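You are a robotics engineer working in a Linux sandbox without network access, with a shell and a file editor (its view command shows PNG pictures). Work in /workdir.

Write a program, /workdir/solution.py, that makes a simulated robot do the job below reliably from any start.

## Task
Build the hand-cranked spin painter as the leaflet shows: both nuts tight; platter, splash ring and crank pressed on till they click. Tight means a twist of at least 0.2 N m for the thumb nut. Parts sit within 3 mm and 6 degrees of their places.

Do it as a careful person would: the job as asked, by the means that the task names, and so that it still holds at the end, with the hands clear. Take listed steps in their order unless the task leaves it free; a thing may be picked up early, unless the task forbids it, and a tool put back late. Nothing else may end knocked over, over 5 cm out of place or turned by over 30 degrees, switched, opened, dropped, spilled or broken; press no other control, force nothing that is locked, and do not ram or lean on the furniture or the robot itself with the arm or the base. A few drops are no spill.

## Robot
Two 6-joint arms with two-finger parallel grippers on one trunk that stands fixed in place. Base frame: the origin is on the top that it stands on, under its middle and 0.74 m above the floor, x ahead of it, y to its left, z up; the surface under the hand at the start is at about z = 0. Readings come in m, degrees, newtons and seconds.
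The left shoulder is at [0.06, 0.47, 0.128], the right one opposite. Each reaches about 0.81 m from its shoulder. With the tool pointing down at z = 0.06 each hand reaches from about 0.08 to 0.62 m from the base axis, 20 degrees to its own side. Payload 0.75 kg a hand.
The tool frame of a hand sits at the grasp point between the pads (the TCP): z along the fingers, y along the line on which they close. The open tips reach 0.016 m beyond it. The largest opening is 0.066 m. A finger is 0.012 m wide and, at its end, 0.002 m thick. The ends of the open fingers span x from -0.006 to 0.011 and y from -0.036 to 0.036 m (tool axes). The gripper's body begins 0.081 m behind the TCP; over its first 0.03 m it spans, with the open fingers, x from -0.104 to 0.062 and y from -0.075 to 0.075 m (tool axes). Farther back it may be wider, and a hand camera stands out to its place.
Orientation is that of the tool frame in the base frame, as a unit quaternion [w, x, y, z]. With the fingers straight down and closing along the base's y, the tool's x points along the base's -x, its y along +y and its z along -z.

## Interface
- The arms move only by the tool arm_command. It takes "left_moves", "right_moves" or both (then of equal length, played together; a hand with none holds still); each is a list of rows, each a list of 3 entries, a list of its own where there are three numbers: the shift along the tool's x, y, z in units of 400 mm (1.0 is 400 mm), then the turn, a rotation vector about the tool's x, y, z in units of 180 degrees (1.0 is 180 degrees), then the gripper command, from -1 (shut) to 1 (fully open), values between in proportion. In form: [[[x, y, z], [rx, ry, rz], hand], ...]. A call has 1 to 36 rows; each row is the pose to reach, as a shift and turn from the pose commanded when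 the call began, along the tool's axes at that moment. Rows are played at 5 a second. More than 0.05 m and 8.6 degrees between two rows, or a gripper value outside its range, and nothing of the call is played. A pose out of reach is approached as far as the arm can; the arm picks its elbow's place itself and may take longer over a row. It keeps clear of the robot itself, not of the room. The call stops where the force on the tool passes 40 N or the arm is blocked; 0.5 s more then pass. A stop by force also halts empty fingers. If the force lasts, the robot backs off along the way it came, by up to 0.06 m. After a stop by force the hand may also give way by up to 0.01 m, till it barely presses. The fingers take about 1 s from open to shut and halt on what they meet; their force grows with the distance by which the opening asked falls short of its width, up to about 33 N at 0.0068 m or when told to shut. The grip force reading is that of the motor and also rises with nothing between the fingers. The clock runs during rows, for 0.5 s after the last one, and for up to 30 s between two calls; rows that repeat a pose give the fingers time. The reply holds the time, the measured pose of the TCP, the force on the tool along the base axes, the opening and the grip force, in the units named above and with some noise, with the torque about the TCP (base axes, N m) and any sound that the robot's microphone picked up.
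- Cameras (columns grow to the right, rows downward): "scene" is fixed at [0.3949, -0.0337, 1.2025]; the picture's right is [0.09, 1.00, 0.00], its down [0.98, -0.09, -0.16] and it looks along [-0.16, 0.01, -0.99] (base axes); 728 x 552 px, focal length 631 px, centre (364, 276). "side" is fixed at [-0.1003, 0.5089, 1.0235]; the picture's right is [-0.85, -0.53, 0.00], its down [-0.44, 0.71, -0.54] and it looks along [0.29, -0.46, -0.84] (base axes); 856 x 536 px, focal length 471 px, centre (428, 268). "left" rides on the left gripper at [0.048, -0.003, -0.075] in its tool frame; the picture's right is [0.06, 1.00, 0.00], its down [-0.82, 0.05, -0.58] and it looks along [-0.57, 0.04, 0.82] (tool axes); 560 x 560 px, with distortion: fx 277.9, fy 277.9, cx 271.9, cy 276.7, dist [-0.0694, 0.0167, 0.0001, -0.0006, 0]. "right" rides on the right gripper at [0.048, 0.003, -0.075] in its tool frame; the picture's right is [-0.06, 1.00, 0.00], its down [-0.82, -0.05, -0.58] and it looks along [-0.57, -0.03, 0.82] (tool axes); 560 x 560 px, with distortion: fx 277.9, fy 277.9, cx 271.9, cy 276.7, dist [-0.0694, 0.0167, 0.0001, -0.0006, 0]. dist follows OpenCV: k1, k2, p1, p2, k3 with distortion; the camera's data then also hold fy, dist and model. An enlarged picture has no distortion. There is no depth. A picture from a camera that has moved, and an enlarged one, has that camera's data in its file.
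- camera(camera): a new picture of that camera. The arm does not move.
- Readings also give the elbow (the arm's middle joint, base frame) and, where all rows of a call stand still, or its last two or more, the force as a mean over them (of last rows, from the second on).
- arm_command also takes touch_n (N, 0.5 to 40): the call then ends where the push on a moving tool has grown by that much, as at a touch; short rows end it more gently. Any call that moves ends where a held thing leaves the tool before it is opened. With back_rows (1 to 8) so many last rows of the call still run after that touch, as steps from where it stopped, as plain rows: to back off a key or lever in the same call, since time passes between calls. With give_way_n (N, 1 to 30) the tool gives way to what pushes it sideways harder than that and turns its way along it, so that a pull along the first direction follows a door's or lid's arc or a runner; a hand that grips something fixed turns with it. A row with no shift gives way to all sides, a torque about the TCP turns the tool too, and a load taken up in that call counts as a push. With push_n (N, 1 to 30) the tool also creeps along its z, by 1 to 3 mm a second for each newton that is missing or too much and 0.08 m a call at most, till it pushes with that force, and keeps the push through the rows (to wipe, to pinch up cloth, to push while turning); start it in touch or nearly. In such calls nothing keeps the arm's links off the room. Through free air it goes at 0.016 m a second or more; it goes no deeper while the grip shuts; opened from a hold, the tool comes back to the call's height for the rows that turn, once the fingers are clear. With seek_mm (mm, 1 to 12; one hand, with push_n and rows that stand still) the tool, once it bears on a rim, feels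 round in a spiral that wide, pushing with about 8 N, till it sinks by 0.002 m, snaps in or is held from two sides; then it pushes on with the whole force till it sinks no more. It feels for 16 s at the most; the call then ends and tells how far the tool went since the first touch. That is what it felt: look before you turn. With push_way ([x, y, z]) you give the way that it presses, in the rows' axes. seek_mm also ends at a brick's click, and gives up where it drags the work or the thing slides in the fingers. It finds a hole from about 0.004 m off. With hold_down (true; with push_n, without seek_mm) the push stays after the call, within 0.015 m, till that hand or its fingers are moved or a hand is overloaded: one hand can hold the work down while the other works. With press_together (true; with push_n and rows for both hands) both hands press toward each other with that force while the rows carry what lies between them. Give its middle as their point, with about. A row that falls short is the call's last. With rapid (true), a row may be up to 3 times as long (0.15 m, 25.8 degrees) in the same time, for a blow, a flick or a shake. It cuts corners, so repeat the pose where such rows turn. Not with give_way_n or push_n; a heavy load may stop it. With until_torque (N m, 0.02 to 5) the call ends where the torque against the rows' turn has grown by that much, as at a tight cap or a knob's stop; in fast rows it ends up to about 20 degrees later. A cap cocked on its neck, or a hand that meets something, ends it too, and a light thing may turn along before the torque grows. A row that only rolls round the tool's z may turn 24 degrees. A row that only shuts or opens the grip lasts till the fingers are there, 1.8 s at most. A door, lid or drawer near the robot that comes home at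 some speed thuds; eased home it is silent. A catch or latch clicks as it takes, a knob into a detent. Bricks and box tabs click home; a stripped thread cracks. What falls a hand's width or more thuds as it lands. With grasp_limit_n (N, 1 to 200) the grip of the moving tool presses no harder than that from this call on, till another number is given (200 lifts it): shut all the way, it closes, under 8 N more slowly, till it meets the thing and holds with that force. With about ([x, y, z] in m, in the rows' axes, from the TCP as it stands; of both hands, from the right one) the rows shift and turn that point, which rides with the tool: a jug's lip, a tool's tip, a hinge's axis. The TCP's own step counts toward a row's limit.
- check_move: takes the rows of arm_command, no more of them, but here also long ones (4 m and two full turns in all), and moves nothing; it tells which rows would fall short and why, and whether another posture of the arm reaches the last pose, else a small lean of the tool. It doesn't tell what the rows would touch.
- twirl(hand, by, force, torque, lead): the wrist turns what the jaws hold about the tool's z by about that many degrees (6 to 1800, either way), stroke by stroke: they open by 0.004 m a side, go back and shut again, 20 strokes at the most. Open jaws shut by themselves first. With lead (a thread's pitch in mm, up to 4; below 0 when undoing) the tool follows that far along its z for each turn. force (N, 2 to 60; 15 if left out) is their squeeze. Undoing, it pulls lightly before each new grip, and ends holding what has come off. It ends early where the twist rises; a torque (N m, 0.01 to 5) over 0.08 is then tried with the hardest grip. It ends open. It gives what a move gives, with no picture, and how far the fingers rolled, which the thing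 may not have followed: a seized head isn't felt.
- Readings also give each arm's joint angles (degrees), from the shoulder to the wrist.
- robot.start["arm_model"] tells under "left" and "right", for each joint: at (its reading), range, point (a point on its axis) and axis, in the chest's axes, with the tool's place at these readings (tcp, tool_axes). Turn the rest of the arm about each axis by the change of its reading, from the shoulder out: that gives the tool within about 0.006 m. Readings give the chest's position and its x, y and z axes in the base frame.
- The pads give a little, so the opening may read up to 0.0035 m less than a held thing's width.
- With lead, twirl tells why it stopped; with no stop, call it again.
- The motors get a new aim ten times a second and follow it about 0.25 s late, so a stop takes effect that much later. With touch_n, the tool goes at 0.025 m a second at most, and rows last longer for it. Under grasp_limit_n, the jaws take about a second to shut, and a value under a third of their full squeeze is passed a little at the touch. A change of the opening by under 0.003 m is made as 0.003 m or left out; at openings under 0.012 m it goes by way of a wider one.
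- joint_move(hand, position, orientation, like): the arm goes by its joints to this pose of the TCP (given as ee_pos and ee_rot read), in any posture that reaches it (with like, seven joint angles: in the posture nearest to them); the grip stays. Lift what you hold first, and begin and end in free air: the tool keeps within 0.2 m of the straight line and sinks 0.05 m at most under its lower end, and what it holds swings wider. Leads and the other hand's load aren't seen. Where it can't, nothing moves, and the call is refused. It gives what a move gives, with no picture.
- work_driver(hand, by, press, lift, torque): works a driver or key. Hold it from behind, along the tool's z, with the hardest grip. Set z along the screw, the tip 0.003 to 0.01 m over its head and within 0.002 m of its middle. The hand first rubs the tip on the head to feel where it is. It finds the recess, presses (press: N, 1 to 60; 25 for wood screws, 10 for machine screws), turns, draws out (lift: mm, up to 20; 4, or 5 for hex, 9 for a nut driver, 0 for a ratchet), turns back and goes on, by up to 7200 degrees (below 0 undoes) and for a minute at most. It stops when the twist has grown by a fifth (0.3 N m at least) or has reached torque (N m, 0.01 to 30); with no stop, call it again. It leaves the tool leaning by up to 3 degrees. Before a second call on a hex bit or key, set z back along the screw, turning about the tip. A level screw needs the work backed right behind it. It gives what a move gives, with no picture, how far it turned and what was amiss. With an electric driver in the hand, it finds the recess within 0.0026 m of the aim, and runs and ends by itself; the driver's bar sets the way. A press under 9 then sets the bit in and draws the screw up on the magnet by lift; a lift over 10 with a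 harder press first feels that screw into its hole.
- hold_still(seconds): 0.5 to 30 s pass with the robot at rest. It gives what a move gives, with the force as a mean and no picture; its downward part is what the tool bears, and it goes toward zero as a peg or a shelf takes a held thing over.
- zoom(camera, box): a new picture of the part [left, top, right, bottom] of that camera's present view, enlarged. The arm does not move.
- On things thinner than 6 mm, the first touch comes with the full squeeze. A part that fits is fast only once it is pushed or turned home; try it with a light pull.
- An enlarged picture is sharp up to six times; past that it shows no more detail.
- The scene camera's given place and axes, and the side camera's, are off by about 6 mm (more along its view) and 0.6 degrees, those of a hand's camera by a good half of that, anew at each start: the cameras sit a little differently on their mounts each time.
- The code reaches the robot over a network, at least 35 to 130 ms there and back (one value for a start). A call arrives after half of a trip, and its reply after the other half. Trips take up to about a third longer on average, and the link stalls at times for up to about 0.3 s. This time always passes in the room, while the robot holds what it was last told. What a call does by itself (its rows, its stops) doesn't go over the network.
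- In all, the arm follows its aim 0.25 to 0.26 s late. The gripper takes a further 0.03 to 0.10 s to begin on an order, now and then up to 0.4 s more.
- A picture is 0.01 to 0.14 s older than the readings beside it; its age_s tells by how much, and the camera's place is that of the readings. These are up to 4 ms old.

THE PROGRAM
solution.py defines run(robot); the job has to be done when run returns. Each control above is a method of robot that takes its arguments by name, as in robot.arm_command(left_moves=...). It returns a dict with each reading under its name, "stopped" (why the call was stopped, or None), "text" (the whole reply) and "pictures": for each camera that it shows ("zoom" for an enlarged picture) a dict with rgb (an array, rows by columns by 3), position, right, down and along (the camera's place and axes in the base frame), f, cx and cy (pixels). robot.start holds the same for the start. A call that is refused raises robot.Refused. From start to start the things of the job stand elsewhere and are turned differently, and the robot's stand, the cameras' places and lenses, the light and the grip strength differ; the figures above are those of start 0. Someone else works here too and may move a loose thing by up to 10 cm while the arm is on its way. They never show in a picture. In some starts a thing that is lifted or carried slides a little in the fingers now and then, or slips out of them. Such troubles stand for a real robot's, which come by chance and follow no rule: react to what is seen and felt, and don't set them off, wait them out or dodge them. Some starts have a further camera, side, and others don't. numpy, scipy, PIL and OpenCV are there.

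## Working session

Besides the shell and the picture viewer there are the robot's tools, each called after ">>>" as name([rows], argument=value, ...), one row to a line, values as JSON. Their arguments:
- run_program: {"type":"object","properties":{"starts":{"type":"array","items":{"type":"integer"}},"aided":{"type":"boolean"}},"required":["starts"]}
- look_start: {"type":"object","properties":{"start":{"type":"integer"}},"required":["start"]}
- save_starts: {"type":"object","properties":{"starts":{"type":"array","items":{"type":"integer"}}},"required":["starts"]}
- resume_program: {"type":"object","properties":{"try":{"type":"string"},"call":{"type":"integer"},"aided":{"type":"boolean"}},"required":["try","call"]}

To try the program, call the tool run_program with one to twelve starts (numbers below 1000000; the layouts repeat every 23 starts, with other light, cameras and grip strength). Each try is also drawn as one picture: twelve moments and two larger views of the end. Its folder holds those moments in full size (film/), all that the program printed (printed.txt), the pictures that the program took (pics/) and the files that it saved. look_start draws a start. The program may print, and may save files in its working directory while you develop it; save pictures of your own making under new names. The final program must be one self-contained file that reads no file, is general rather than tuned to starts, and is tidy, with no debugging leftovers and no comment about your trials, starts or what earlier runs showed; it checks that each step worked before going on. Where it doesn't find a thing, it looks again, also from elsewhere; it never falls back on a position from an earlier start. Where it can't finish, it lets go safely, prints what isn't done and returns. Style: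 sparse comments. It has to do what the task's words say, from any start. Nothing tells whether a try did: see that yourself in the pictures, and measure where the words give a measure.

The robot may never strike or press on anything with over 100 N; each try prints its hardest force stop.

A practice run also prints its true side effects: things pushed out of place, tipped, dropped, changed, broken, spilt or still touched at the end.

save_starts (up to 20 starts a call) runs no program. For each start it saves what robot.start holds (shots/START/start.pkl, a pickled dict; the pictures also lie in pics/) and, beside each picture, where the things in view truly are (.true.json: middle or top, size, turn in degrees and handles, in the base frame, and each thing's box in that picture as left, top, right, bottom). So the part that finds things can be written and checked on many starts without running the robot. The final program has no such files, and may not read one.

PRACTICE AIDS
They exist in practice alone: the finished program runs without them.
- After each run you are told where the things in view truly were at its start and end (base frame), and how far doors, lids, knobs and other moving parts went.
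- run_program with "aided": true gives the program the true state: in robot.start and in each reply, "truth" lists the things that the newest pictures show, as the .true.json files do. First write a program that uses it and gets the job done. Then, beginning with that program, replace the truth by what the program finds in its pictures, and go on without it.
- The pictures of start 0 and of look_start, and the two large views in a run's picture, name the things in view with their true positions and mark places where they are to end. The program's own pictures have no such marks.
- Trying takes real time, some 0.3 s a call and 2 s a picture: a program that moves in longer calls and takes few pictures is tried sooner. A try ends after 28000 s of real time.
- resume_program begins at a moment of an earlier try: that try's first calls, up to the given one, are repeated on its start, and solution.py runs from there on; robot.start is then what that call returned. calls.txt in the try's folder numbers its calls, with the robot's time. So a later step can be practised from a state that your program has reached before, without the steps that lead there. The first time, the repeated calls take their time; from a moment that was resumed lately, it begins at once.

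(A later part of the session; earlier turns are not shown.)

```bash
cd /workdir; cat src/f_find.py src/g_room.py
```

```text
# ---------------------------------------------------------------- finding parts

# Brightness, red over green and green over blue, as logarithms against the table: middle and tolerance.
PAINTS = {
    "table": ((-0.1, 0.0, 0.0), (0.7, 0.1, 0.12)),
    "white": ((0.1, -0.15, -0.26), (0.7, 0.13, 0.15)),
    "cream": ((0.1, -0.13, -0.22), (0.7, 0.13, 0.13)),
    "black": ((-1.1, -0.11, -0.2), (0.85, 0.14, 0.17)),
    "sheen": ((-0.6, -0.14, -0.25), (1.1, 0.14, 0.18)),
    "brown": ((-0.65, 0.05, -0.13), (0.55, 0.13, 0.13)),
    "brass": ((-0.2, 0.03, 0.5), (0.9, 0.3, 0.36)),
    "bronze": ((-1.2, 0.12, 0.5), (0.6, 0.25, 0.35)),
    "yellow": ((-0.25, 0.0, 0.95), (0.8, 0.22, 0.5)),
    "red": ((-0.55, 0.72, -0.25), (0.8, 0.35, 0.25)),
    "blue": ((-0.75, -0.47, -0.57), (0.9, 0.28, 0.28)),
    "pink": ((-0.2, 0.33, -0.42), (0.8, 0.27, 0.22)),
    "green": ((-0.6, -0.42, 0.15), (0.9, 0.28, 0.28)),
}
WORK_AREA = np.array([[-0.14, -0.76], [0.74, 0.62]])


def table_tone(picture):
    spots = np.mgrid[0:0.5:0.01, -0.5:0.5:0.01, 0:1].reshape(3, -1).T
    tones = sample(picture.tones, picture.project(spots[in_sight(picture, spots, picture.blinds)]))
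    return np.median(tones[(tones[:, 0] - tones[:, 2] > 0.15) & (tones[:, 1] > np.log(80))], 0)


def painted(picture, paint, points=None):
    """Where a picture has a paint's colour: at these points, or as a mask."""
    tones = picture.tones if points is None else sample(picture.tones, picture.project(points))
    middle, tolerance = np.float32(PAINTS[paint])
    mix = np.float32([[1 / 3, 1, 0], [1 / 3, -1, 1], [1 / 3, 0, -1]])
    return ((((tones - picture.table) @ mix - middle) / tolerance) ** 2).sum(-1) < 1


def colour_share(kind, T, picture, others=()):
    points = np.concatenate([apply(T @ solid.at, solid.core) for solid in kind.coloured])
    seen = in_sight(picture, points, [*others, *picture.blinds, *placed(kind.solids[len(kind.coloured):], T) * (kind is CRANK)])
    return np.any([painted(picture, paint, points[seen]) for paint in kind.paints], 0).mean() if seen.sum() > 3 else 0.0


def patches(mask, least):
    contours, nesting = cv2.findContours(mask.astype(np.uint8), cv2.RETR_CCOMP, cv2.CHAIN_APPROX_SIMPLE)
    return [c for k, c in enumerate(contours) if nesting[0, k, 3] < 0 and cv2.contourArea(c) > least]


def blobs(picture, paint):
    """Outlines of the patches of a paint, and of the lumps into which they part at their necks."""
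    mask = cv2.morphologyEx(painted(picture, paint).astype(np.uint8), cv2.MORPH_OPEN, np.ones((2, 2), np.uint8))
    wholes = patches(mask, 30)
    depth = cv2.distanceTransform(cv2.fillPoly(mask, wholes, 1), cv2.DIST_L2, 5)
    found = [cv2.convexHull(c).astype(np.float32) for c in wholes]
    for neck in (2, 4, 8, 14, 24, 40):
        lumps = patches(depth > neck, neck)
        for whole in wholes:
            own = [c for c in lumps if cv2.pointPolygonTest(whole, c[0, 0].tolist(), False) >= 0]
            if len(own) > 1:
                found += [cv2.convexHull(np.float32(c + circle(neck, 12)).reshape(-1, 2)) for c in own]
        wholes = lumps
    return found


def centroid(polygon):
    m = cv2.moments(polygon)
    return np.array([m["m10"], m["m01"]]) / max(m["m00"], 1e-9)


def guesses(kind, rests, blob, picture):
    """Poses in which a part would look about like this patch of colour."""
    area, middle = cv2.contourArea(blob), centroid(blob)
    found = []
    for rest in rests:
        points = apply(rest, kind.coloured_hull)
        height = points[:, 2].mean()
        spot = picture.ground(middle, height)[0] * (1, 1, 0)
        if np.any(spot[:2] < WORK_AREA[0]) or np.any(spot[:2] > WORK_AREA[1]):
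            continue
        span = kind.period if abs(rest[2, 2]) > 0.97 else 2 * np.pi
        trials = []
        for yaw in np.arange(0, span, 7.5 * DEG) if span > np.pi / 4 else [0.0]:
            T = shift(*spot) @ turn(2, yaw) @ shift(*-points.mean(0)[:2])
            shape = cv2.convexHull(picture.project(apply(T, points)).astype(np.float32))
            own, off = cv2.contourArea(shape), middle - centroid(shape)
            if not 0.15 < area / (own + 1) < 4:
                break
            both = cv2.intersectConvexConvex(shape + np.float32(off), blob)[0]
            T[:2, 3] += (spot - picture.ground(middle - off, height)[0])[:2]
            trials.append((both / (own + area - both), T @ rest))
        found += [trial for k, trial in enumerate(trials)
                  if trial[0] >= max(0.45, trials[k - 1][0], trials[(k + 1) % len(trials)][0])]
    found.sort(key=lambda trial: -trial[0])
    return [T for share, T in found[:6] if share > found[0][0] - 0.15]


def upright(T):
    return T[2, 2] > 0.97


def judge(kind, T, picture, reach, others=(), depth=0.0, tilt=0.0):
    """Fits a resting part near a pose. Returns the pose and how well its edges and its colour agree, from 0 to 1."""
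    if kind.perched(T):
        depth, tilt = max(depth, 4 * MM), 10 * DEG
    level = abs(T[2, 2]) > 0.7
    swing = kind.period / 2 if level and kind.period < 2 else (10 if kind.radius > 0.1 else 16) * DEG
    tilts = np.minimum(tilt, 20 * MM / np.ptp(kind.hull, axis=0)[1::-1])
    T, edges = match(kind.solids, T, picture, [reach, reach, depth, *tilts, swing], T if level and tilt else None, others)
    return T, edges, colour_share(kind, T, picture, others)


class Relief:
    """The upper faces of some parts, storey by storey, for working out how a dropped part would lie on them."""

    FLOORS = np.array([0, 18, 40, 61, 90]) * MM
    CEILINGS = np.array([15, 34, 57, 88, 140]) * MM
    CELL = 2.5 * MM

    def __init__(self, parts):
        self.maps = np.zeros((len(self.FLOORS), 500, 700))
        for part in parts:
            points = apply(part.T, part.kind.surface)
            points = points[np.all([solid.distance(points + 2 * MM * UP) > 0.2 * MM for solid in part.solids], 0)]
            for heights, ceiling in zip(self.maps, self.CEILINGS):
                np.maximum.at(heights, self.cells(points), points[:, 2] * (points[:, 2] < ceiling))

    def cells(self, points):
        return tuple(((points[:, :2] - WORK_AREA[0] + 0.1) / self.CELL).astype(int).clip(0, (499, 699)).T)

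    def perches(self, kind, poses, eye):
        """Poses on top of other things in which a part is seen from the eye about where it is at one of these."""
        found = []
        for T, (floor, heights) in itertools.product(poses, zip(self.FLOORS, self.maps)):
            U, ray, rise = T, apply(T, kind.middle) - eye, floor - apply(T, kind.hull)[:, 2].min()
            for _ in range(5):
                U = shift(*ray * rise / ray[2]) @ U
                middle = apply(U, kind.middle)
                points = apply(U, kind.middle + (kind.surface - kind.middle) * (0.94, 0.94, 1))
                needs = np.c_[(points - middle)[:, :2], heights[self.cells(points)] - points[:, 2]]
                planes = ConvexHull(needs, qhull_options="QJ").equations
                planes = planes[planes[:, 2] > 0.2]
                plane = planes[(planes[:, 3] / planes[:, 2]).argmax()]
                U, rise = nudge(shift(*middle), [0, 0, 0, *0.8 * np.cross(UP, plane[:3])]) @ U, -plane[3] / plane[2]
            if kind.perched(U) and norm(rotvec(U @ inv(T))) < 50 * DEG and not any(alike(kind, U, V) for V in found):
                found.append(U)
        return found


def sightings(picture, kinds, upset, screens, relief):
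    found = {paint: blobs(picture, paint) for paint in {paint for kind in kinds for paint in kind.paints}}
    for kind in kinds:
        for blob in itertools.chain(*map(found.get, kind.paints)):
            poses = guesses(kind, kind.rests + kind.falls * (kind in upset), blob, picture)
            poses += relief.perches(kind, poses, picture.eye) if kind in upset else []
            for guess in poses:
                whole = in_sight(picture, apply(guess, kind.coloured_hull), [*screens, *picture.blinds]).mean()
                sharp = 2 * kind.radius * picture.f / norm(guess[:3, 3] - picture.eye)
                if whole > 0.7 and sharp > 13:
                    T, edges, colour = judge(kind, guess, picture, 4 * MM + 0.12 * kind.radius, screens if whole < 1 else ())
                    score = edges * min(1.0, colour / 0.7)
                    if score > 0.3:
                        yield kind, T, score * min(1.0, sharp / 30)


def lookalikes(kind, T, picture):
    """All resting poses in which a part covers the same spot of a picture as it does at T."""
    middle = kind.hull.mean(0)
    uv = picture.project(apply(T, middle))
    for rest in kind.rests + kind.falls:
        for yaw in np.arange(0, kind.period or 1 if abs(rest[2, 2]) > 0.97 else 2 * np.pi, 24 * DEG):
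            turned = apply(turn(2, yaw) @ rest, middle)
            yield flat(*picture.ground(uv, turned[2])[0] - turned, yaw) @ rest


def alike(kind, a, b):
    turned = wrap(yaw_of(a) - yaw_of(b), kind.period) if kind.period > np.pi / 4 else 0
    return norm(a[:3, 3] - b[:3, 3]) < 7 * MM and a[:3, 2] @ b[:3, 2] > 0.97 and abs(turned) < 20 * DEG


def ranked(seen):
    """The sightings, best first, each scored together with those that agree with it."""
    scored = []
    for kind, T, score in seen:
        support = sorted((s for other, U, s in seen if other is kind and alike(kind, T, U)), reverse=True)
        scored.append((kind, T, score + 0.25 * sum(support[1:4])))
    return sorted(scored, key=lambda sighting: -sighting[2])


def find_leaflet(pictures):
    """The foot of the leaflet: the pose at which the pictures show the sheet's outline, with paper inside it."""
    sheet = apply(turn(1, 30 * DEG), np.mgrid[0:1, -0.2:0.201:0.02, 0.01:0.3:0.02].reshape(3, -1).T)

    def merit(T, picture):
        points = apply(T, sheet)
        seen = in_sight(picture, points, picture.blinds)
        paper = (painted(picture, "white", points) * 1.0 - painted(picture, "table", points)) @ seen / len(sheet)
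        return refine(LEAFLET, T, [picture], T, np.array([0.01, 0.01, 0, 0, 0, DEG]))[1] * seen.mean() + 0.4 * paper

    starts = np.mgrid[0.4:0.66:0.05, -0.3:0.25:0.06, 0:1].reshape(3, -1).T
    fits = [match(LEAFLET, shift(*start), pictures[0], [0.035, 0.04, 0, 0, 0, 4 * DEG])[0] for start in starts]
    return max(fits, key=lambda T: sum(merit(T, picture) for picture in pictures))


# ---------------------------------------------------------------- room and routes

class Part:
    def __init__(self, kind, T, score=1.0):
        self.kind, self.T, self.score, self.fitted = kind, T, score, False

    @property
    def solids(self):
        return placed(self.kind.solids, self.T)

    @property
    def footprint(self):
        return footprint(apply(self.T, self.kind.hull))

    @property
    def perched(self):
        return not self.fitted and self.kind.perched(self.T)

    @property
    def support(self):
        """The kind of rest that must be under the part for it to lie at its height, if any."""
        return STACKS.get(self.kind) if self.T[2, 3] > 4 * MM and not self.perched else None


def footprint(points):
    return cv2.convexHull((points[:, :2] / MM).astype(np.float32))


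def overlap(a, b):
    return cv2.intersectConvexConvex(a, b)[0] / min(cv2.contourArea(a), cv2.contourArea(b))


def stacked(a, b):
    return a.kind is not b.kind and any(part.perched or under.kind is STACKS.get(part.kind) for part, under in ((a, b), (b, a)))


class Room:
    """What stands on the table, and ways for an arm to get past it."""

    SHEET = np.mgrid[0:1, -0.21:0.211:0.015, 0:0.31:0.015].reshape(3, -1).T
    TENT = np.r_[apply(turn(1, 30 * DEG), SHEET), apply(shift(0.305) @ turn(1, -30 * DEG), SHEET)]
    CRUISE = 0.085

    def __init__(self, arms):
        self.parts, self.leaflet, self.spread = [], None, [0.0]
        self.tried = []
        feet = [shift(*arm.shoulder[:2]) for arm in arms]
        self.feet = [[Round(50, 0, 70)], *([Round(118, 0, 15).moved(T)] for T in feet)]
        pole = Round(28, 0, 450).moved(shift(z=0.08) @ turn(1, -20 * DEG))
        self.body = hull([*sum(self.feet, []), pole, *(Round(70, 15, 110).moved(T) for T in feet)])
        self.dice = np.random.default_rng(0)

    def solids(self, *skip):
        return [solid for part in self.parts if part not in skip for solid in part.solids]

    def taken(self):
        """Footprints of the robot and the leaflet."""
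        return [footprint(hull(foot)) for foot in self.feet] + [footprint(apply(self.leaflet, self.TENT))]

    def rise(self, part, T):
        """How far over a pose a part has to be to be clear of what stands in or under it."""
        points = hull(self.solids(part))
        inside = box(*np.array([part.kind.hull.min(0) - UP, part.kind.hull.max(0) + UP]) / MM).moved(T).distance(points) < 0
        return HOVER + max(0.0, points[inside, 2].max(initial=0) - T[2, 3]) * upright(T)

    def obstacles(self, *skip):
        """Points, each with the distance to keep from it."""
        groups = [(self.body, 5 * MM)] + [(apply(part.T, part.kind.hull), 0) for part in self.parts if part not in skip]
        if self.leaflet is not None:
            groups.append((apply(self.leaflet, self.TENT), np.minimum(0.17 * self.TENT[:, 2], 14 * MM)))
        return np.concatenate([np.c_[points, np.full(len(points), pad)] for points, pad in groups])

    def clearance(self, arm, q, width, obstacles, load=()):
        """The least room, up to 3 cm, round arm, hand and load; the table is not counted."""
        shoulder, elbow, _, tool = arm.stand() @ np.array(arm.chain(q + arm.bias(q)))
        hand = placed([*HAND, *fingers(width), *load], tool)
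        near = obstacles[norm(obstacles[:, :3] - tool[:3, 3]) < 0.26]
        high = obstacles[obstacles[:, 2] > 0.15]
        gaps = [(solid.distance(near[:, :3]) - near[:, 3]).min(initial=0.03) for solid in hand]
        gaps.append((FOREARM.moved(elbow).distance(high[:, :3]) - high[:, 3]).min(initial=0.03))
        gaps.append(arm.shoulder_room(q))
        # Walls may stand close beyond the shoulder, the outermost part and the leaflet.
        side, corners = np.sign(arm.shoulder[1]), hull(hand[:len(HAND)])
        outermost = max(side * arm.shoulder[1] - 0.02, *(side * y for y in self.spread))
        walls = [outermost + 0.11 - (side * corners[:, 1]).max(),
                 max(0.112, outermost + 0.13 - side * arm.shoulder[1])
                 - (side * (apply(shoulder, UPPER_ARM.hull) - arm.shoulder)[:, 1]).max()]
        if self.leaflet is not None:
            walls.append(self.leaflet[0, 3] + 0.25 - corners[:, 0].max())
        return min(*gaps, max(min(walls), 4 * min(walls)), corners[:, 2].min() - 7 * MM)

    @staticmethod
    def via(arm, q, height, radius):
        """Joints for the tool raised to a height and, as asked or as needed, drawn in towards the shoulder."""
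        T = arm.tool(q)
        T[2, 3] = max(T[2, 3], height)
        out = (T[:3, 3] - arm.shoulder) * (1, 1, 0)
        pulls = (norm(out) - radius if radius else 0) + np.arange(0, 0.3, 0.01)
        options = arm.joints(np.array([shift(*-pull * unit(out)) for pull in pulls]) @ T)
        return options[np.isfinite(options[:, 0]).argmax()]

    def route(self, arm, goal, width, load=()):
        """Waypoints from where the arm is to some joints: up, across at cruising height and down, or round about."""
        obstacles, ends = self.obstacles(), np.array([arm.q, goal])
        tools, hand = arm.tool(ends), hull([*fingers(width), *load])
        at_ends = np.array([self.clearance(arm, q, width, obstacles, load) for q in ends])
        lows = np.array([apply(T, hand)[:, 2].min() for T in tools])

        def spare(q):
            T = arm.tool(q)
            away = T[:3, 3] - tools[:, :3, 3]
            over = apply(T, hand)[:, 2].min() - min(self.CRUISE, *(lows + 2 * (norm(away[:, :2]) - 0.025).clip(0)))
            wanted = min(18 * MM, *(at_ends - 2 * MM + 0.15 * norm(away)))
            return over + 8 * MM if over < -8 * MM else self.clearance(arm, q, width, obstacles, load) - wanted

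        heights = self.CRUISE + (tools[:, 2, 3] - lows).max() + np.array([0, 0.035, 0.07, 0.11, 0.16])
        usual = [self.via(arm, q, *way) for q in ends for way in itertools.product(heights, (None, 0.45, 0.33))]
        for count, allowance in ((0, 0), (60, 0), (200, -4 * MM)):
            others = ends + self.dice.normal(size=(count, 2, 6)) * (9, 10, 13, 0, 12, 30) * DEG
            stops = [q for q in [*usual, *others.reshape(-1, 6)] if arm.allows(q) and spare(q) >= allowance]
            way = shortest_way(arm, np.array([*ends, *stops]), lambda q: spare(q) >= allowance)
            if way is not None:
                return way
        raise Failed("there is no clear way for the arm")


def shortest_way(arm, stops, free):
    """The shortest chain of stops from the first to the second along which all joints are free, or None."""
    tips = arm.tool(stops)[:, :3, 3]
    lengths = norm(tips - tips[:, None]) + 0.08 * abs(stops - stops[:, None]).max(-1) + 0.02
    clear = functools.cache(lambda a, b: all(map(free, arm.rows([stops[b]], stops[a], 0.02))))
    for _ in range(300):
        before, chain = dijkstra(lengths, indices=0, return_predecessors=True)[1], [1]
        if before[1] < 0:
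            return None
        while chain[0]:
            chain.insert(0, before[chain[0]])
        legs = [sorted(leg) for leg in zip(chain, chain[1:])]
        a, b = next((leg for leg in legs if not clear(*leg)), (0, 0))
        if a == b:
            return list(stops[chain[1:]])
        lengths[a, b] = lengths[b, a] = 0
    return None


Stance = collections.namedtuple("Stance", "cost tool hover")
Plan = collections.namedtuple("Plan", "cost part goal seat arm grip pick place")
HOVER = 0.022
SURE = 0.75
LEAN = 62 * DEG


def spun(T, period):
    """All poses in which a part looks as it does at T."""
    return T @ turn(2, np.arange(0, 2 * np.pi - 1e-3, period or 15 * DEG))


def stances(arm, tools, rise, lean=LEAN):
    """The usable ones of these tool poses, cheapest first, with the joints that hover over each."""
    tools = tools[(-tools[:, 2, 2] > np.cos(lean)) & (abs(tools[:, 2, 1]) < 0.3)]
    if not len(tools):
        return []
    q, hover = arm.joints(tools), arm.joints(shift(z=rise) @ tools)
    leans = np.arccos(np.clip(-tools[:, 2, 2], -1, 1))
    costs = (leans / (15 * DEG)) ** 2 + ((50 - hover[:, 2] / DEG).clip(0) / 14) ** 2 + (q[:, 5] / (130 * DEG)) ** 4
    usable = np.isfinite(costs) & (hover[:, 2] > 22 * DEG)
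    return sorted((Stance(*s) for s in zip(costs[usable], tools[usable], hover[usable])), key=lambda s: s.cost)


def best_stance(room, arm, options, width, obstacles, bound):
    best = Stance(bound, None, None)
    for stance in options:
        if stance.cost >= best.cost:
            break
        gap = min(room.clearance(arm, q, width, obstacles) for q in (arm.joints(stance.tool), stance.hover))
        tried = sum(norm(difference(stance.tool, T) * (20, 20, 20, 1, 1, 0.5)) < 0.15 for T in room.tried)
        cost = stance.cost + (max(0.0, 10 * MM - gap) / (5 * MM)) ** 2 + 2 * tried ** 2
        digs = stance.tool[2, 2] > -0.99 and hull(placed(fingers(width)[::2], stance.tool))[:, 2].min() < -2.5 * MM
        if gap > 1.5 * MM and cost < best.cost and not digs:
            best = stance._replace(cost=cost)
    return best if best.tool is not None else None


def pick_rise(kind, T, G):
    """How far over its grip the hand waits and looks."""
    return HOVER + max(0.0, apply(T, kind.hull)[:, 2].max() - (T @ G @ PINCH)[2, 3])


def plan_carry(room, arms, part, start, goals, seat=None, bound=40.0):
    """The cheapest arm, grip and stances for carrying a part to one of some poses, on a seat or not; or None."""
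    kind, obstacles, choices, best = part.kind, room.obstacles(part), [], None
    rise, lean = (room.rise(part, goals[0]), seat.lean) if seat else (HOVER, LEAN)
    for arm, grip in itertools.product(arms, GRIPS[kind][:1] if seat else GRIPS[kind]):
        for G in grip.tools:
            places = stances(arm, goals @ G, rise, lean)
            picks = places and stances(arm, spun(start, kind.period) @ G, pick_rise(kind, start, G))
            if picks:
                choices.append((picks[0].cost + places[0].cost, arm, grip, G, picks, places))
    for least, arm, grip, G, picks, places in sorted(choices, key=lambda choice: choice[0]):
        if least >= bound:
            break
        pick = best_stance(room, arm, picks, grip.opening, obstacles, bound - places[0].cost)
        place = pick and best_stance(room, arm, places, grip.opening, obstacles, bound - pick.cost)
        if place:
            bound = pick.cost + place.cost
            best = Plan(bound, part, place.tool @ inv(G), seat, arm, grip, pick, place)
    return best


def free_spots(room, arms, part):
    """Some places on the table with room for a part, in easy reach of one arm or of both."""
    spots = np.mgrid[0.08:room.leaflet[0, 3]:0.015, -0.33:0.331:0.015].reshape(2, -1).T
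    outlines = room.taken() + [other.footprint for other in room.parts if other is not part]
    gaps = np.array([min(-cv2.pointPolygonTest(outline, tuple(spot / MM), True) for outline in outlines)
                     for spot in spots]) * MM - part.kind.radius
    spots, crowded = spots[gaps > 0.015], ((0.05 - gaps[gaps > 0.015]).clip(0) / 0.02) ** 2
    reach = np.array([((norm(spots - arm.shoulder[:2]) - 0.38) / 0.1) ** 2 for arm in arms])
    chosen = []
    for costs in (*reach, reach.sum(0)):
        few = []
        for spot in spots[np.argsort(costs + crowded)]:
            if len(few) < 3 and all(norm(spot - other) > 0.06 for other in few):
                few.append(spot)
        chosen += few
    return chosen


def plan_relay(room, arms, part, goals, seat, bound):
    """A first carry to a free spot, from which a second one gets the part to its seat; or None."""
    best = None
    for spot in free_spots(room, arms, part):
        first = plan_carry(room, arms, part, part.T, spun(shift(*spot), 0), None, bound)
        second = first and plan_carry(room, arms, part, first.goal, goals, seat, bound - first.cost)
        if second:
            best = first._replace(cost=first.cost + second.cost)
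            bound = best.cost - 0.5
    return best


def plan_turn(room, arms, part, goals, seat, bound):
    """A carry that leaves a fallen part on its side, and so that a hand can then set it upright; or None."""
    best, rest = None, inv(flat(*part.T[:2, 3], 0.0, yaw_of(part.T))) @ part.T
    if part.T[2, 2] < -0.9:
        rest = part.kind.falls[0]
    for spot in free_spots(room, arms, part):
        for T in spun(shift(*spot), 45 * DEG) @ rest:
            first = plan_carry(room, arms, part, part.T, spun(T, part.kind.period), None, bound)
            second = first and (plan_carry(room, arms, part, T, spun(shift(*spot), 0), None, bound - first.cost)
                                or plan_carry(room, arms, part, T, goals, seat, bound - first.cost))
            if second:
                best = first._replace(cost=first.cost + second.cost)
                bound = best.cost - 0.5
    return best
```

```bash
cd /workdir; cat src/h_survey.py src/i_hands.py
```

```text
# ---------------------------------------------------------------- surveying the table

class Survey:
    """Calibrates the arms and keeps track of where the parts are."""

    # Hand poses for the left arm: place, yaw, pitch and roll. The right arm mirrors them.
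    HIGH_VIEWS = [(0.30, 0.30, 0.18, 30, 0, 0), (0.30, 0.28, 0.17, 120, -10, 0), (0.22, 0.12, 0.2, 40, -20, 0)]
    LOW_VIEWS = [(0.19, 0.17, 0.14, 150, 0, 15), (0.16, 0.07, 0.14, 60, 20, 0), (0.18, 0.0, 0.135, 0, -10, -12),
                 (0.28, 0.02, 0.14, 100, 0, 0), (0.32, 0.25, 0.14, -50, 5, 10)]

    def __init__(self, robot):
        self.robot = robot
        self.arms = {side: Arm(robot, side) for side in ("left", "right")}
        self.fixed = {camera: Picture(data, camera) for camera, data in robot.start["pictures"].items()
                      if camera not in self.arms}
        self.calibration = Calibration(self.arms, self.fixed)
        self.room = Room(self.arms.values())
        self.tones, self.active, self.upset, self.missed = {}, None, set(), []

    @property
    def work(self):
        return [part for part in self.room.parts if part.fitted]

    def part(self, kind):
        parts = [part for part in self.room.parts if part.kind is kind]
        return max(parts, key=lambda part: (part.fitted, part.score), default=None)

    def relief(self, *skip):
        return Relief([part for part in self.room.parts if part not in skip
                       and (part.fitted or part.score > 0.5 and not part.perched)])

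    def go(self, arm, goal, width=None, load=(), by=None):
        if not reachable(goal):
            raise Failed("a pose is out of reach")
        if self.active not in (None, arm):
            self.park()
        self.active = arm
        grip = None if width is None else arm.opening(width)
        stops = [goal] if by is None or not reachable(by) else [by, goal]
        reply = arm.travel(self.room.route(arm, stops[0], max(arm.width, width or 0), load) + stops[1:], grip)
        if reply["stopped"] or norm(arm.tool()[:3, 3] - arm.tool(goal)[:3, 3]) > 0.025:
            arm.adrift = True
            raise Failed("the arm did not get where it was sent")

    @staticmethod
    def parked(arm):
        return arm.joints(tool_pose((0.36, 0.88 * arm.shoulder[1], 0.24), 0))

    def park(self):
        if self.active:
            self.go(self.active, self.parked(self.active), Arm.OPEN)
            self.active = None

    def fixed_view(self, camera, box=None):
        if box is None:
            data = self.robot.camera(camera=camera)["pictures"][camera]
        else:
            data = self.robot.zoom(camera=camera, box=[int(b) for b in box])["pictures"]["zoom"]
        picture = Picture(data, camera)
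        picture.T, picture.table = self.calibration.pose(picture), self.tones.get(camera)
        picture.masks = placed([solid for arm in self.arms.values() for solid in arm.solids()], inv(picture.T))
        return picture

    def overview(self):
        """Whole and enlarged views of the work area from the fixed cameras."""
        pictures = [self.fixed_view(camera) for camera in self.fixed]
        area = np.mgrid[-0.05:0.66:0.03, -0.62:0.56:0.03, 0:1].reshape(3, -1).T
        for whole in list(pictures):
            uv = whole.project(area)
            uv = uv[whole.inside(uv)]
            low, size = uv.min(0), np.ptp(uv, axis=0)
            count = 3 if whole.source == "scene" else 2
            for corner in itertools.product(np.linspace(0, 1 - 1.2 / count, count), repeat=2):
                tile = low + size * corner, low + size * np.add(corner, 1.2 / count)
                if np.all((uv > tile[0]) & (uv < tile[1]), 1).mean() > 0.04:
                    pictures.append(self.fixed_view(whole.source, np.concatenate(tile)))
        return pictures

    def hand_view(self, arm, target=None, radius=0.0):
        """A picture from the hand's camera, enlarged to this radius round a target."""
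        box = None
        if target is not None:
            whole = arm.lens
            whole.T = arm.camera()
            half = np.clip(whole.f * radius / norm(target - whole.eye), whole.size[0] / 12, whole.size[0] / 2)
            middle = np.clip(whole.project(target), half, whole.size - half)
            box = *(middle - half), *(middle + half)
        picture = arm.look(box)
        picture.table = self.tones.get(arm.side)
        return picture

    def tour(self, arm, views):
        side, pictures = np.sign(arm.shoulder[1]), []
        for x, y, z, yaw, pitch, roll in views:
            T = tool_pose((x, side * y, z), -side * yaw * DEG, pitch * DEG) @ turn(0, side * roll * DEG)
            q = arm.joints(T)
            if reachable(q) and self.room.clearance(arm, q, Arm.OPEN, self.room.obstacles()) > 0.02:
                with contextlib.suppress(Failed):
                    self.go(arm, q, Arm.OPEN)
                    arm.play([arm.aim])
                    pictures.append(self.hand_view(arm))
        return pictures

    def calibrate(self, pictures):
        for picture in pictures:
            self.calibration.add(picture)
        agreed = self.calibration.solve()
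        for picture in pictures:
            picture.T = self.calibration.pose(picture)
        return agreed

    def set_tones(self, pictures):
        for source in {picture.source for picture in pictures} - set(self.tones):
            self.tones[source] = np.median([table_tone(picture) for picture in pictures if picture.source == source
                                            and picture.f < 1.2 * min(p.f for p in pictures if p.source == source)], 0)
        for picture in pictures:
            picture.table = self.tones[picture.source]

    def prepare(self):
        for arm in self.arms.values():
            arm.travel([self.parked(arm)], 1.0)
        pictures = self.overview()
        self.set_tones(pictures)
        self.calibrate(pictures)
        self.room.leaflet = find_leaflet(pictures[:len(self.fixed)])
        for arm, views in itertools.product(self.arms.values(), (self.HIGH_VIEWS, self.LOW_VIEWS)):
            toured = self.tour(arm, views)
            agreed = self.calibrate(toured)
            pictures += toured
        self.park()
        if min(agreed.values()) < 4:
            raise Failed("the arms could not be calibrated")
        for picture in pictures:
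            picture.T = self.calibration.pose(picture)
        self.set_tones(pictures)
        self.calibration.views.clear()
        self.take_stock(pictures, [*KIT, WASHER_REST])
        self.search(KIT)
        if any(self.part(kind) is None for kind in (BASE, BRIDGE)):
            raise Failed("the base or the bridge plate is not found")
        self.part(BASE).fitted = True
        if self.part(BRIDGE).support:
            self.room.parts.append(Part(BRIDGE_REST, shift(z=-self.part(BRIDGE).T[2, 3]) @ self.part(BRIDGE).T, 9.0))

    def take_stock(self, pictures, kinds):
        """Adds the parts that these pictures show; where two claim one spot, the larger and surer one stays."""
        screens = [solid for part in self.work for solid in part.solids]
        relief = self.relief(*(part for part in self.room.parts if part.kind in self.upset and not part.fitted))
        seen = ranked([s for picture in pictures for s in sightings(picture, kinds, self.upset, screens, relief)])
        seen = [Part(*s) for s in seen if s[2] > 0.42]
        for part, missed in itertools.product(seen, self.missed):
            part.score *= 0.55 if part.kind is missed.kind and norm((part.T - missed.T)[:3, 3]) < 15 * MM else 1.0
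        claims = sorted(self.room.parts + seen, key=lambda part: (not part.fitted, -part.score * part.kind.radius ** 0.2))
        taken, kept = self.room.taken(), []
        for part in claims:
            outline = part.footprint
            if not part.fitted:
                if any(overlap(outline, other) > 0.6 for other in taken) or any(
                        overlap(outline, theirs) > (0.05 if part.kind is other.kind else 0.3)
                        for other, theirs in kept if not stacked(part, other)):
                    continue
                if part.support and part.kind is not BRIDGE and not any(
                        other.kind is part.support and overlap(outline, other.footprint) > 0.5 for other in claims):
                    continue
            kept.append((part, outline))
        self.room.parts = [part for part, _ in kept]
        self.room.spread += [part.T[1, 3] for part in self.room.parts if part.score > SURE]

    def outlooks(self):
        """Pictures of the table from ever more places."""
        self.park()
        yield self.overview()
        for arm in self.arms.values():
            yield self.tour(arm, [(0.3, 0.16, 0.24, 0, 0, 0)]) + self.overview()
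        for arm, bearing in itertools.product(self.arms.values(), range(-25, 110, 32)):
            ahead = np.array([np.cos(bearing * DEG), -np.sin(bearing * DEG)])
            yield self.tour(arm, [(*(abs(arm.shoulder[:2]) + out * ahead), 0.2, bearing, pitch, 0)
                                  for out, pitch in ((0.28, -35), (0.44, -10))])

    def search(self, wanted, sure=SURE):
        """Looks until so many parts of each kind are known with some certainty."""
        def missing():
            return [kind for kind, count in wanted.items()
                    if sum(part.kind is kind and part.score > sure for part in self.room.parts) < count]

        outlooks = self.outlooks()
        while missing() and (pictures := next(outlooks, None)) is not None:
            self.take_stock(pictures, [*missing(), WASHER_REST])


# ---------------------------------------------------------------- handling parts

def equivalent(kind, goal, T):
    """The pose nearest to T in which a part looks as it does at the goal."""
    D = inv(goal) @ T
    angle = np.arctan2(D[1, 0] - D[0, 1], D[0, 0] + D[1, 1])
    return goal @ turn(2, angle - wrap(angle, kind.period) if kind.period else angle)


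def excess(kind, T, goal):
    """How far the highest point of a part at T stands over where it would at the goal."""
    return (apply(T, kind.hull) - apply(equivalent(kind, goal, T), kind.hull))[:, 2].max()


class Handling(Survey):
    """Takes parts, carries them and lets them go."""

    def __init__(self, robot):
        super().__init__(robot)
        self.held = self.hold = self.grip = self.pinch = None

    @property
    def carried(self):
        """The pose of the part in the hand."""
        return self.active.tool() @ self.hold

    def close_up(self, kind, T, margin):
        points = apply(T, kind.hull)
        middle = (points.min(0) + points.max(0)) / 2
        return self.hand_view(self.active, middle, norm(points - middle).max() + margin)

    def inspect(self, part):
        """Measures a loose part from close by; one that isn't there is forgotten."""
        kind, others, upset = part.kind, self.room.solids(part), part.kind in self.upset
        picture = self.close_up(kind, part.T, 12 * MM)
        depth = 3 * MM * (picture.T[2, 2] > -0.6)
        fits = [judge(kind, part.T, picture, 8 * MM, others, depth)]
        if fits[0][1] < (0.7 if upset else 0.55):
            poses = list(lookalikes(kind, part.T, picture))
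            poses += self.relief(part).perches(kind, poses, picture.eye) if upset else []
            fits += [judge(kind, T, picture, 6 * MM, others, depth) for T in poses]
        best = max(fits, key=lambda fit: fit[1] * (fit[2] > 0.2 or fit[1] > 0.6) - 0.1 * (fit is not fits[0]))
        deeper = judge(kind, best[0], picture, 3 * MM, others, 6 * MM, 10 * DEG * upset)
        T, edges, colour = deeper if deeper[1] > best[1] + 0.12 else best
        dbg('inspect', kind.name, pose(T), '%.2f %.2f' % (edges, colour), '%.2f' % fits[0][1], len(fits))
        if edges < (0.42 if colour > 0.2 else 0.7):
            self.room.parts.remove(part)
            self.missed.append(part)
            raise Failed(f"the {kind.name} was not where it had been seen")
        T = equivalent(kind, T, part.T)
        change = norm(difference(T, part.T) * (0, 0, 20, 1, 1, 0.5))
        part.T, part.score = T, max(part.score, 1.0)
        if best is not fits[0] and change > 0.15:
            part.score = 2.5
            raise Failed(f"the {kind.name} lies otherwise than it had seemed")

    def approach(self, point, at, within=0.6 * MM):
        """Lowers a frame on the tool to a point in ever shorter steps, on a slant that turns no joint back."""
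        arm, outward = self.active, self.active.outward(point)
        for attempt in range(3):
            slant = 0.15 * outward - 0.1 * np.sign(arm.slack[0]) * np.cross(UP, outward)
            if attempt:
                arm.glide(point + 12 * MM * (UP + slant), at)
            for _ in range(14):
                height = (arm.tool() @ at)[2, 3] - point[2]
                if height > 3.5 * MM and arm.force[2] > 9:
                    raise Failed("the hand met something on its way down")
                if height < 0.8 * MM or arm.force[2] > 9:
                    break
                height = max(0.0, height - np.clip(0.4 * height, 2.2 * MM, 20 * MM))
                arm.glide(point + height * UP + min(height, 15 * MM) * slant, at)
                dbg('   approach', ((arm.tool() @ at)[:3, 3] - point) / MM, arm.force)
            if norm((arm.tool() @ at)[:2, 3] - point[:2]) < within:
                break

    def lower(self, point, step, force=4.0):
        """Lowers the held part to a point, or until it bears on something."""
        arm, free = self.active, np.clip(self.active.force[2], -1, 2)
        for _ in range(int(abs(self.carried[2, 3] - point[2]) / step) + 5):
            height = self.carried[2, 3] - point[2]
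            if height < 0.6 * MM or arm.force[2] > free + force:
                break
            arm.glide(point + max(0.0, height - step) * UP, self.hold)
            dbg('   lower', (self.carried[:3, 3] - point) / MM, arm.force)

    def lift(self, height):
        arm = self.active
        top = (arm.tool() @ PINCH)[:3, 3] + height * UP
        if arm.force[2] > 5 or arm.adrift:
            arm.relax()
        try:
            arm.glide(top, PINCH)
        except Failed:
            arm.travel([self.room.via(arm, arm.q, arm.tool()[2, 3] + height, None)])

    def take(self, plan):
        arm, part = plan.arm, plan.part
        kind, G = part.kind, inv(part.T) @ plan.pick.tool
        rise = pick_rise(kind, part.T, G)
        self.go(arm, plan.pick.hover, plan.grip.opening)
        self.inspect(part)
        if norm(difference(part.T @ G, arm.tool())[3:]) > 2 * DEG:
            self.go(arm, arm.joints(shift(z=rise) @ part.T @ G))
        self.approach((part.T @ G @ PINCH)[:3, 3], PINCH, 1.5 * MM)
        arm.play([arm.aim] * 3, -1.0, grasp_limit_n=plan.grip.force)
        dbg('grasp width', arm.width, plan.grip.width, arm.reply[arm.side + '_grasp_force'])
        if not plan.grip.fits(arm.width):
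            arm.play([arm.aim] * 2, arm.opening(min(arm.width + 12 * MM, Arm.OPEN)))
            raise Failed(f"the fingers missed the {kind.name}")
        self.room.parts.remove(part)
        self.held, self.grip, self.hold = part, plan.grip, inv(arm.tool()) @ part.T
        self.pinch = (G @ PINCH)[:3, 3]
        if plan.grip.faces is not None:
            normal = self.hold[:3, :3] @ plan.grip.faces
            self.hold = nudge(PINCH, [0, 0, 0, *np.cross(normal, [0, np.sign(normal[1]), 0])]) @ self.hold
        self.hold[1, 3] -= apply(self.hold, self.pinch)[1]
        self.lift(max(rise, self.room.rise(part, part.T)))
        if not self.feel():
            raise Failed(f"the {kind.name} is not seen in the fingers")

    def feel(self):
        """Measures how the part lies in the fingers, and tells whether the picture showed it."""
        arm, kind = self.active, self.held.kind
        if not self.grip.fits(arm.width):
            raise Failed(f"the {kind.name} has left the fingers")
        picture = self.close_up(kind, self.carried, 8 * MM)
        tool, fits = arm.tool(picture.joints), []
        pivot = frame(tool[:3, :3], apply(tool @ self.hold, self.pinch))
        spin = 3 * DEG * (kind.period > 0)
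        for slide, swing in ((2 * MM, 3 * DEG), (5 * MM, 8 * DEG), (10 * MM, 20 * DEG)):
            spread = [slide, 2 * MM, slide, 3 * DEG, swing, spin]
            fits.append(match(kind.solids, tool @ self.hold, picture, spread, pivot))
            if fits[-1][1] > 0.6:
                break
        T, score = max(fits, key=lambda fit: fit[1] - 0.1 * (fit is not fits[0]))
        dbg('feel', kind.name, six(difference(inv(tool) @ T, self.hold)), '%.2f' % score, 'width', arm.width)
        seen = score > (0.35 if T is fits[0][0] else 0.48)
        if seen:
            self.hold = inv(tool) @ T
        return seen

    def carry(self, goal, tool, rise, within):
        """Brings the held part down over a pose, with the tool about as planned. Returns that pose."""
        arm, kind = self.active, self.held.kind
        for k in range(4):
            goal = equivalent(kind, goal, tool @ self.hold)
            off = difference(shift(z=rise) @ goal, self.carried)
            dbg('   carry', six(off))
            if k and norm(off[3:]) < within:
                break
            hover = shift(z=rise) @ goal @ inv(self.hold)
            higher = shift(*12 * MM * (UP + 0.15 * arm.outward(goal[:3, 3]))) @ hover
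            self.go(arm, arm.joints(hover), load=placed(kind.solids, self.hold), by=arm.joints(higher))
            self.feel()
        return goal

    def release(self, T, rise):
        arm, part = self.active, self.held
        arm.play([arm.aim] * 2, arm.opening(self.grip.opening))
        part.T, self.held = T, None
        self.room.parts.append(part)
        self.lift(rise)

    def set_down(self, goal, tool):
        goal = self.carry(goal, tool, HOVER, 2 * DEG)
        self.approach(goal[:3, 3] + 3 * MM * UP, self.hold, 3 * MM)
        self.lower(goal[:3, 3] - MM * UP, 2.5 * MM, 2.5)
        goal[:2, 3] = self.carried[:2, 3]
        self.release(goal, pick_rise(self.held.kind, goal, inv(self.hold)))

    def free_hand(self):
        """Lifts the hand clear, and puts what it still holds back where it was, or on a free spot."""
        arm, part, room = self.active, self.held, self.room
        if part or arm and arm.tool()[2, 3] < 0.15:
            self.lift(room.rise(part, self.carried) if part else HOVER)
        if not part or arm.width < 0.8 * MM:
            self.held = None
            return None
        with contextlib.suppress(Failed):
            self.feel()
        spots = [flat(*spot, 0.0, yaw_of(self.carried)) for spot in free_spots(room, [arm], part)]
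        for T in [part.T] * bool(part.T[2, 3] < 0.015) + spots:
            options = stances(arm, spun(T, part.kind.period) @ inv(self.hold), HOVER)
            if stance := best_stance(room, arm, options, self.grip.opening, room.obstacles(), 60):
                return self.set_down(T, stance.tool)
        raise Failed(f"there is no place to put the {part.kind.name} down")
```

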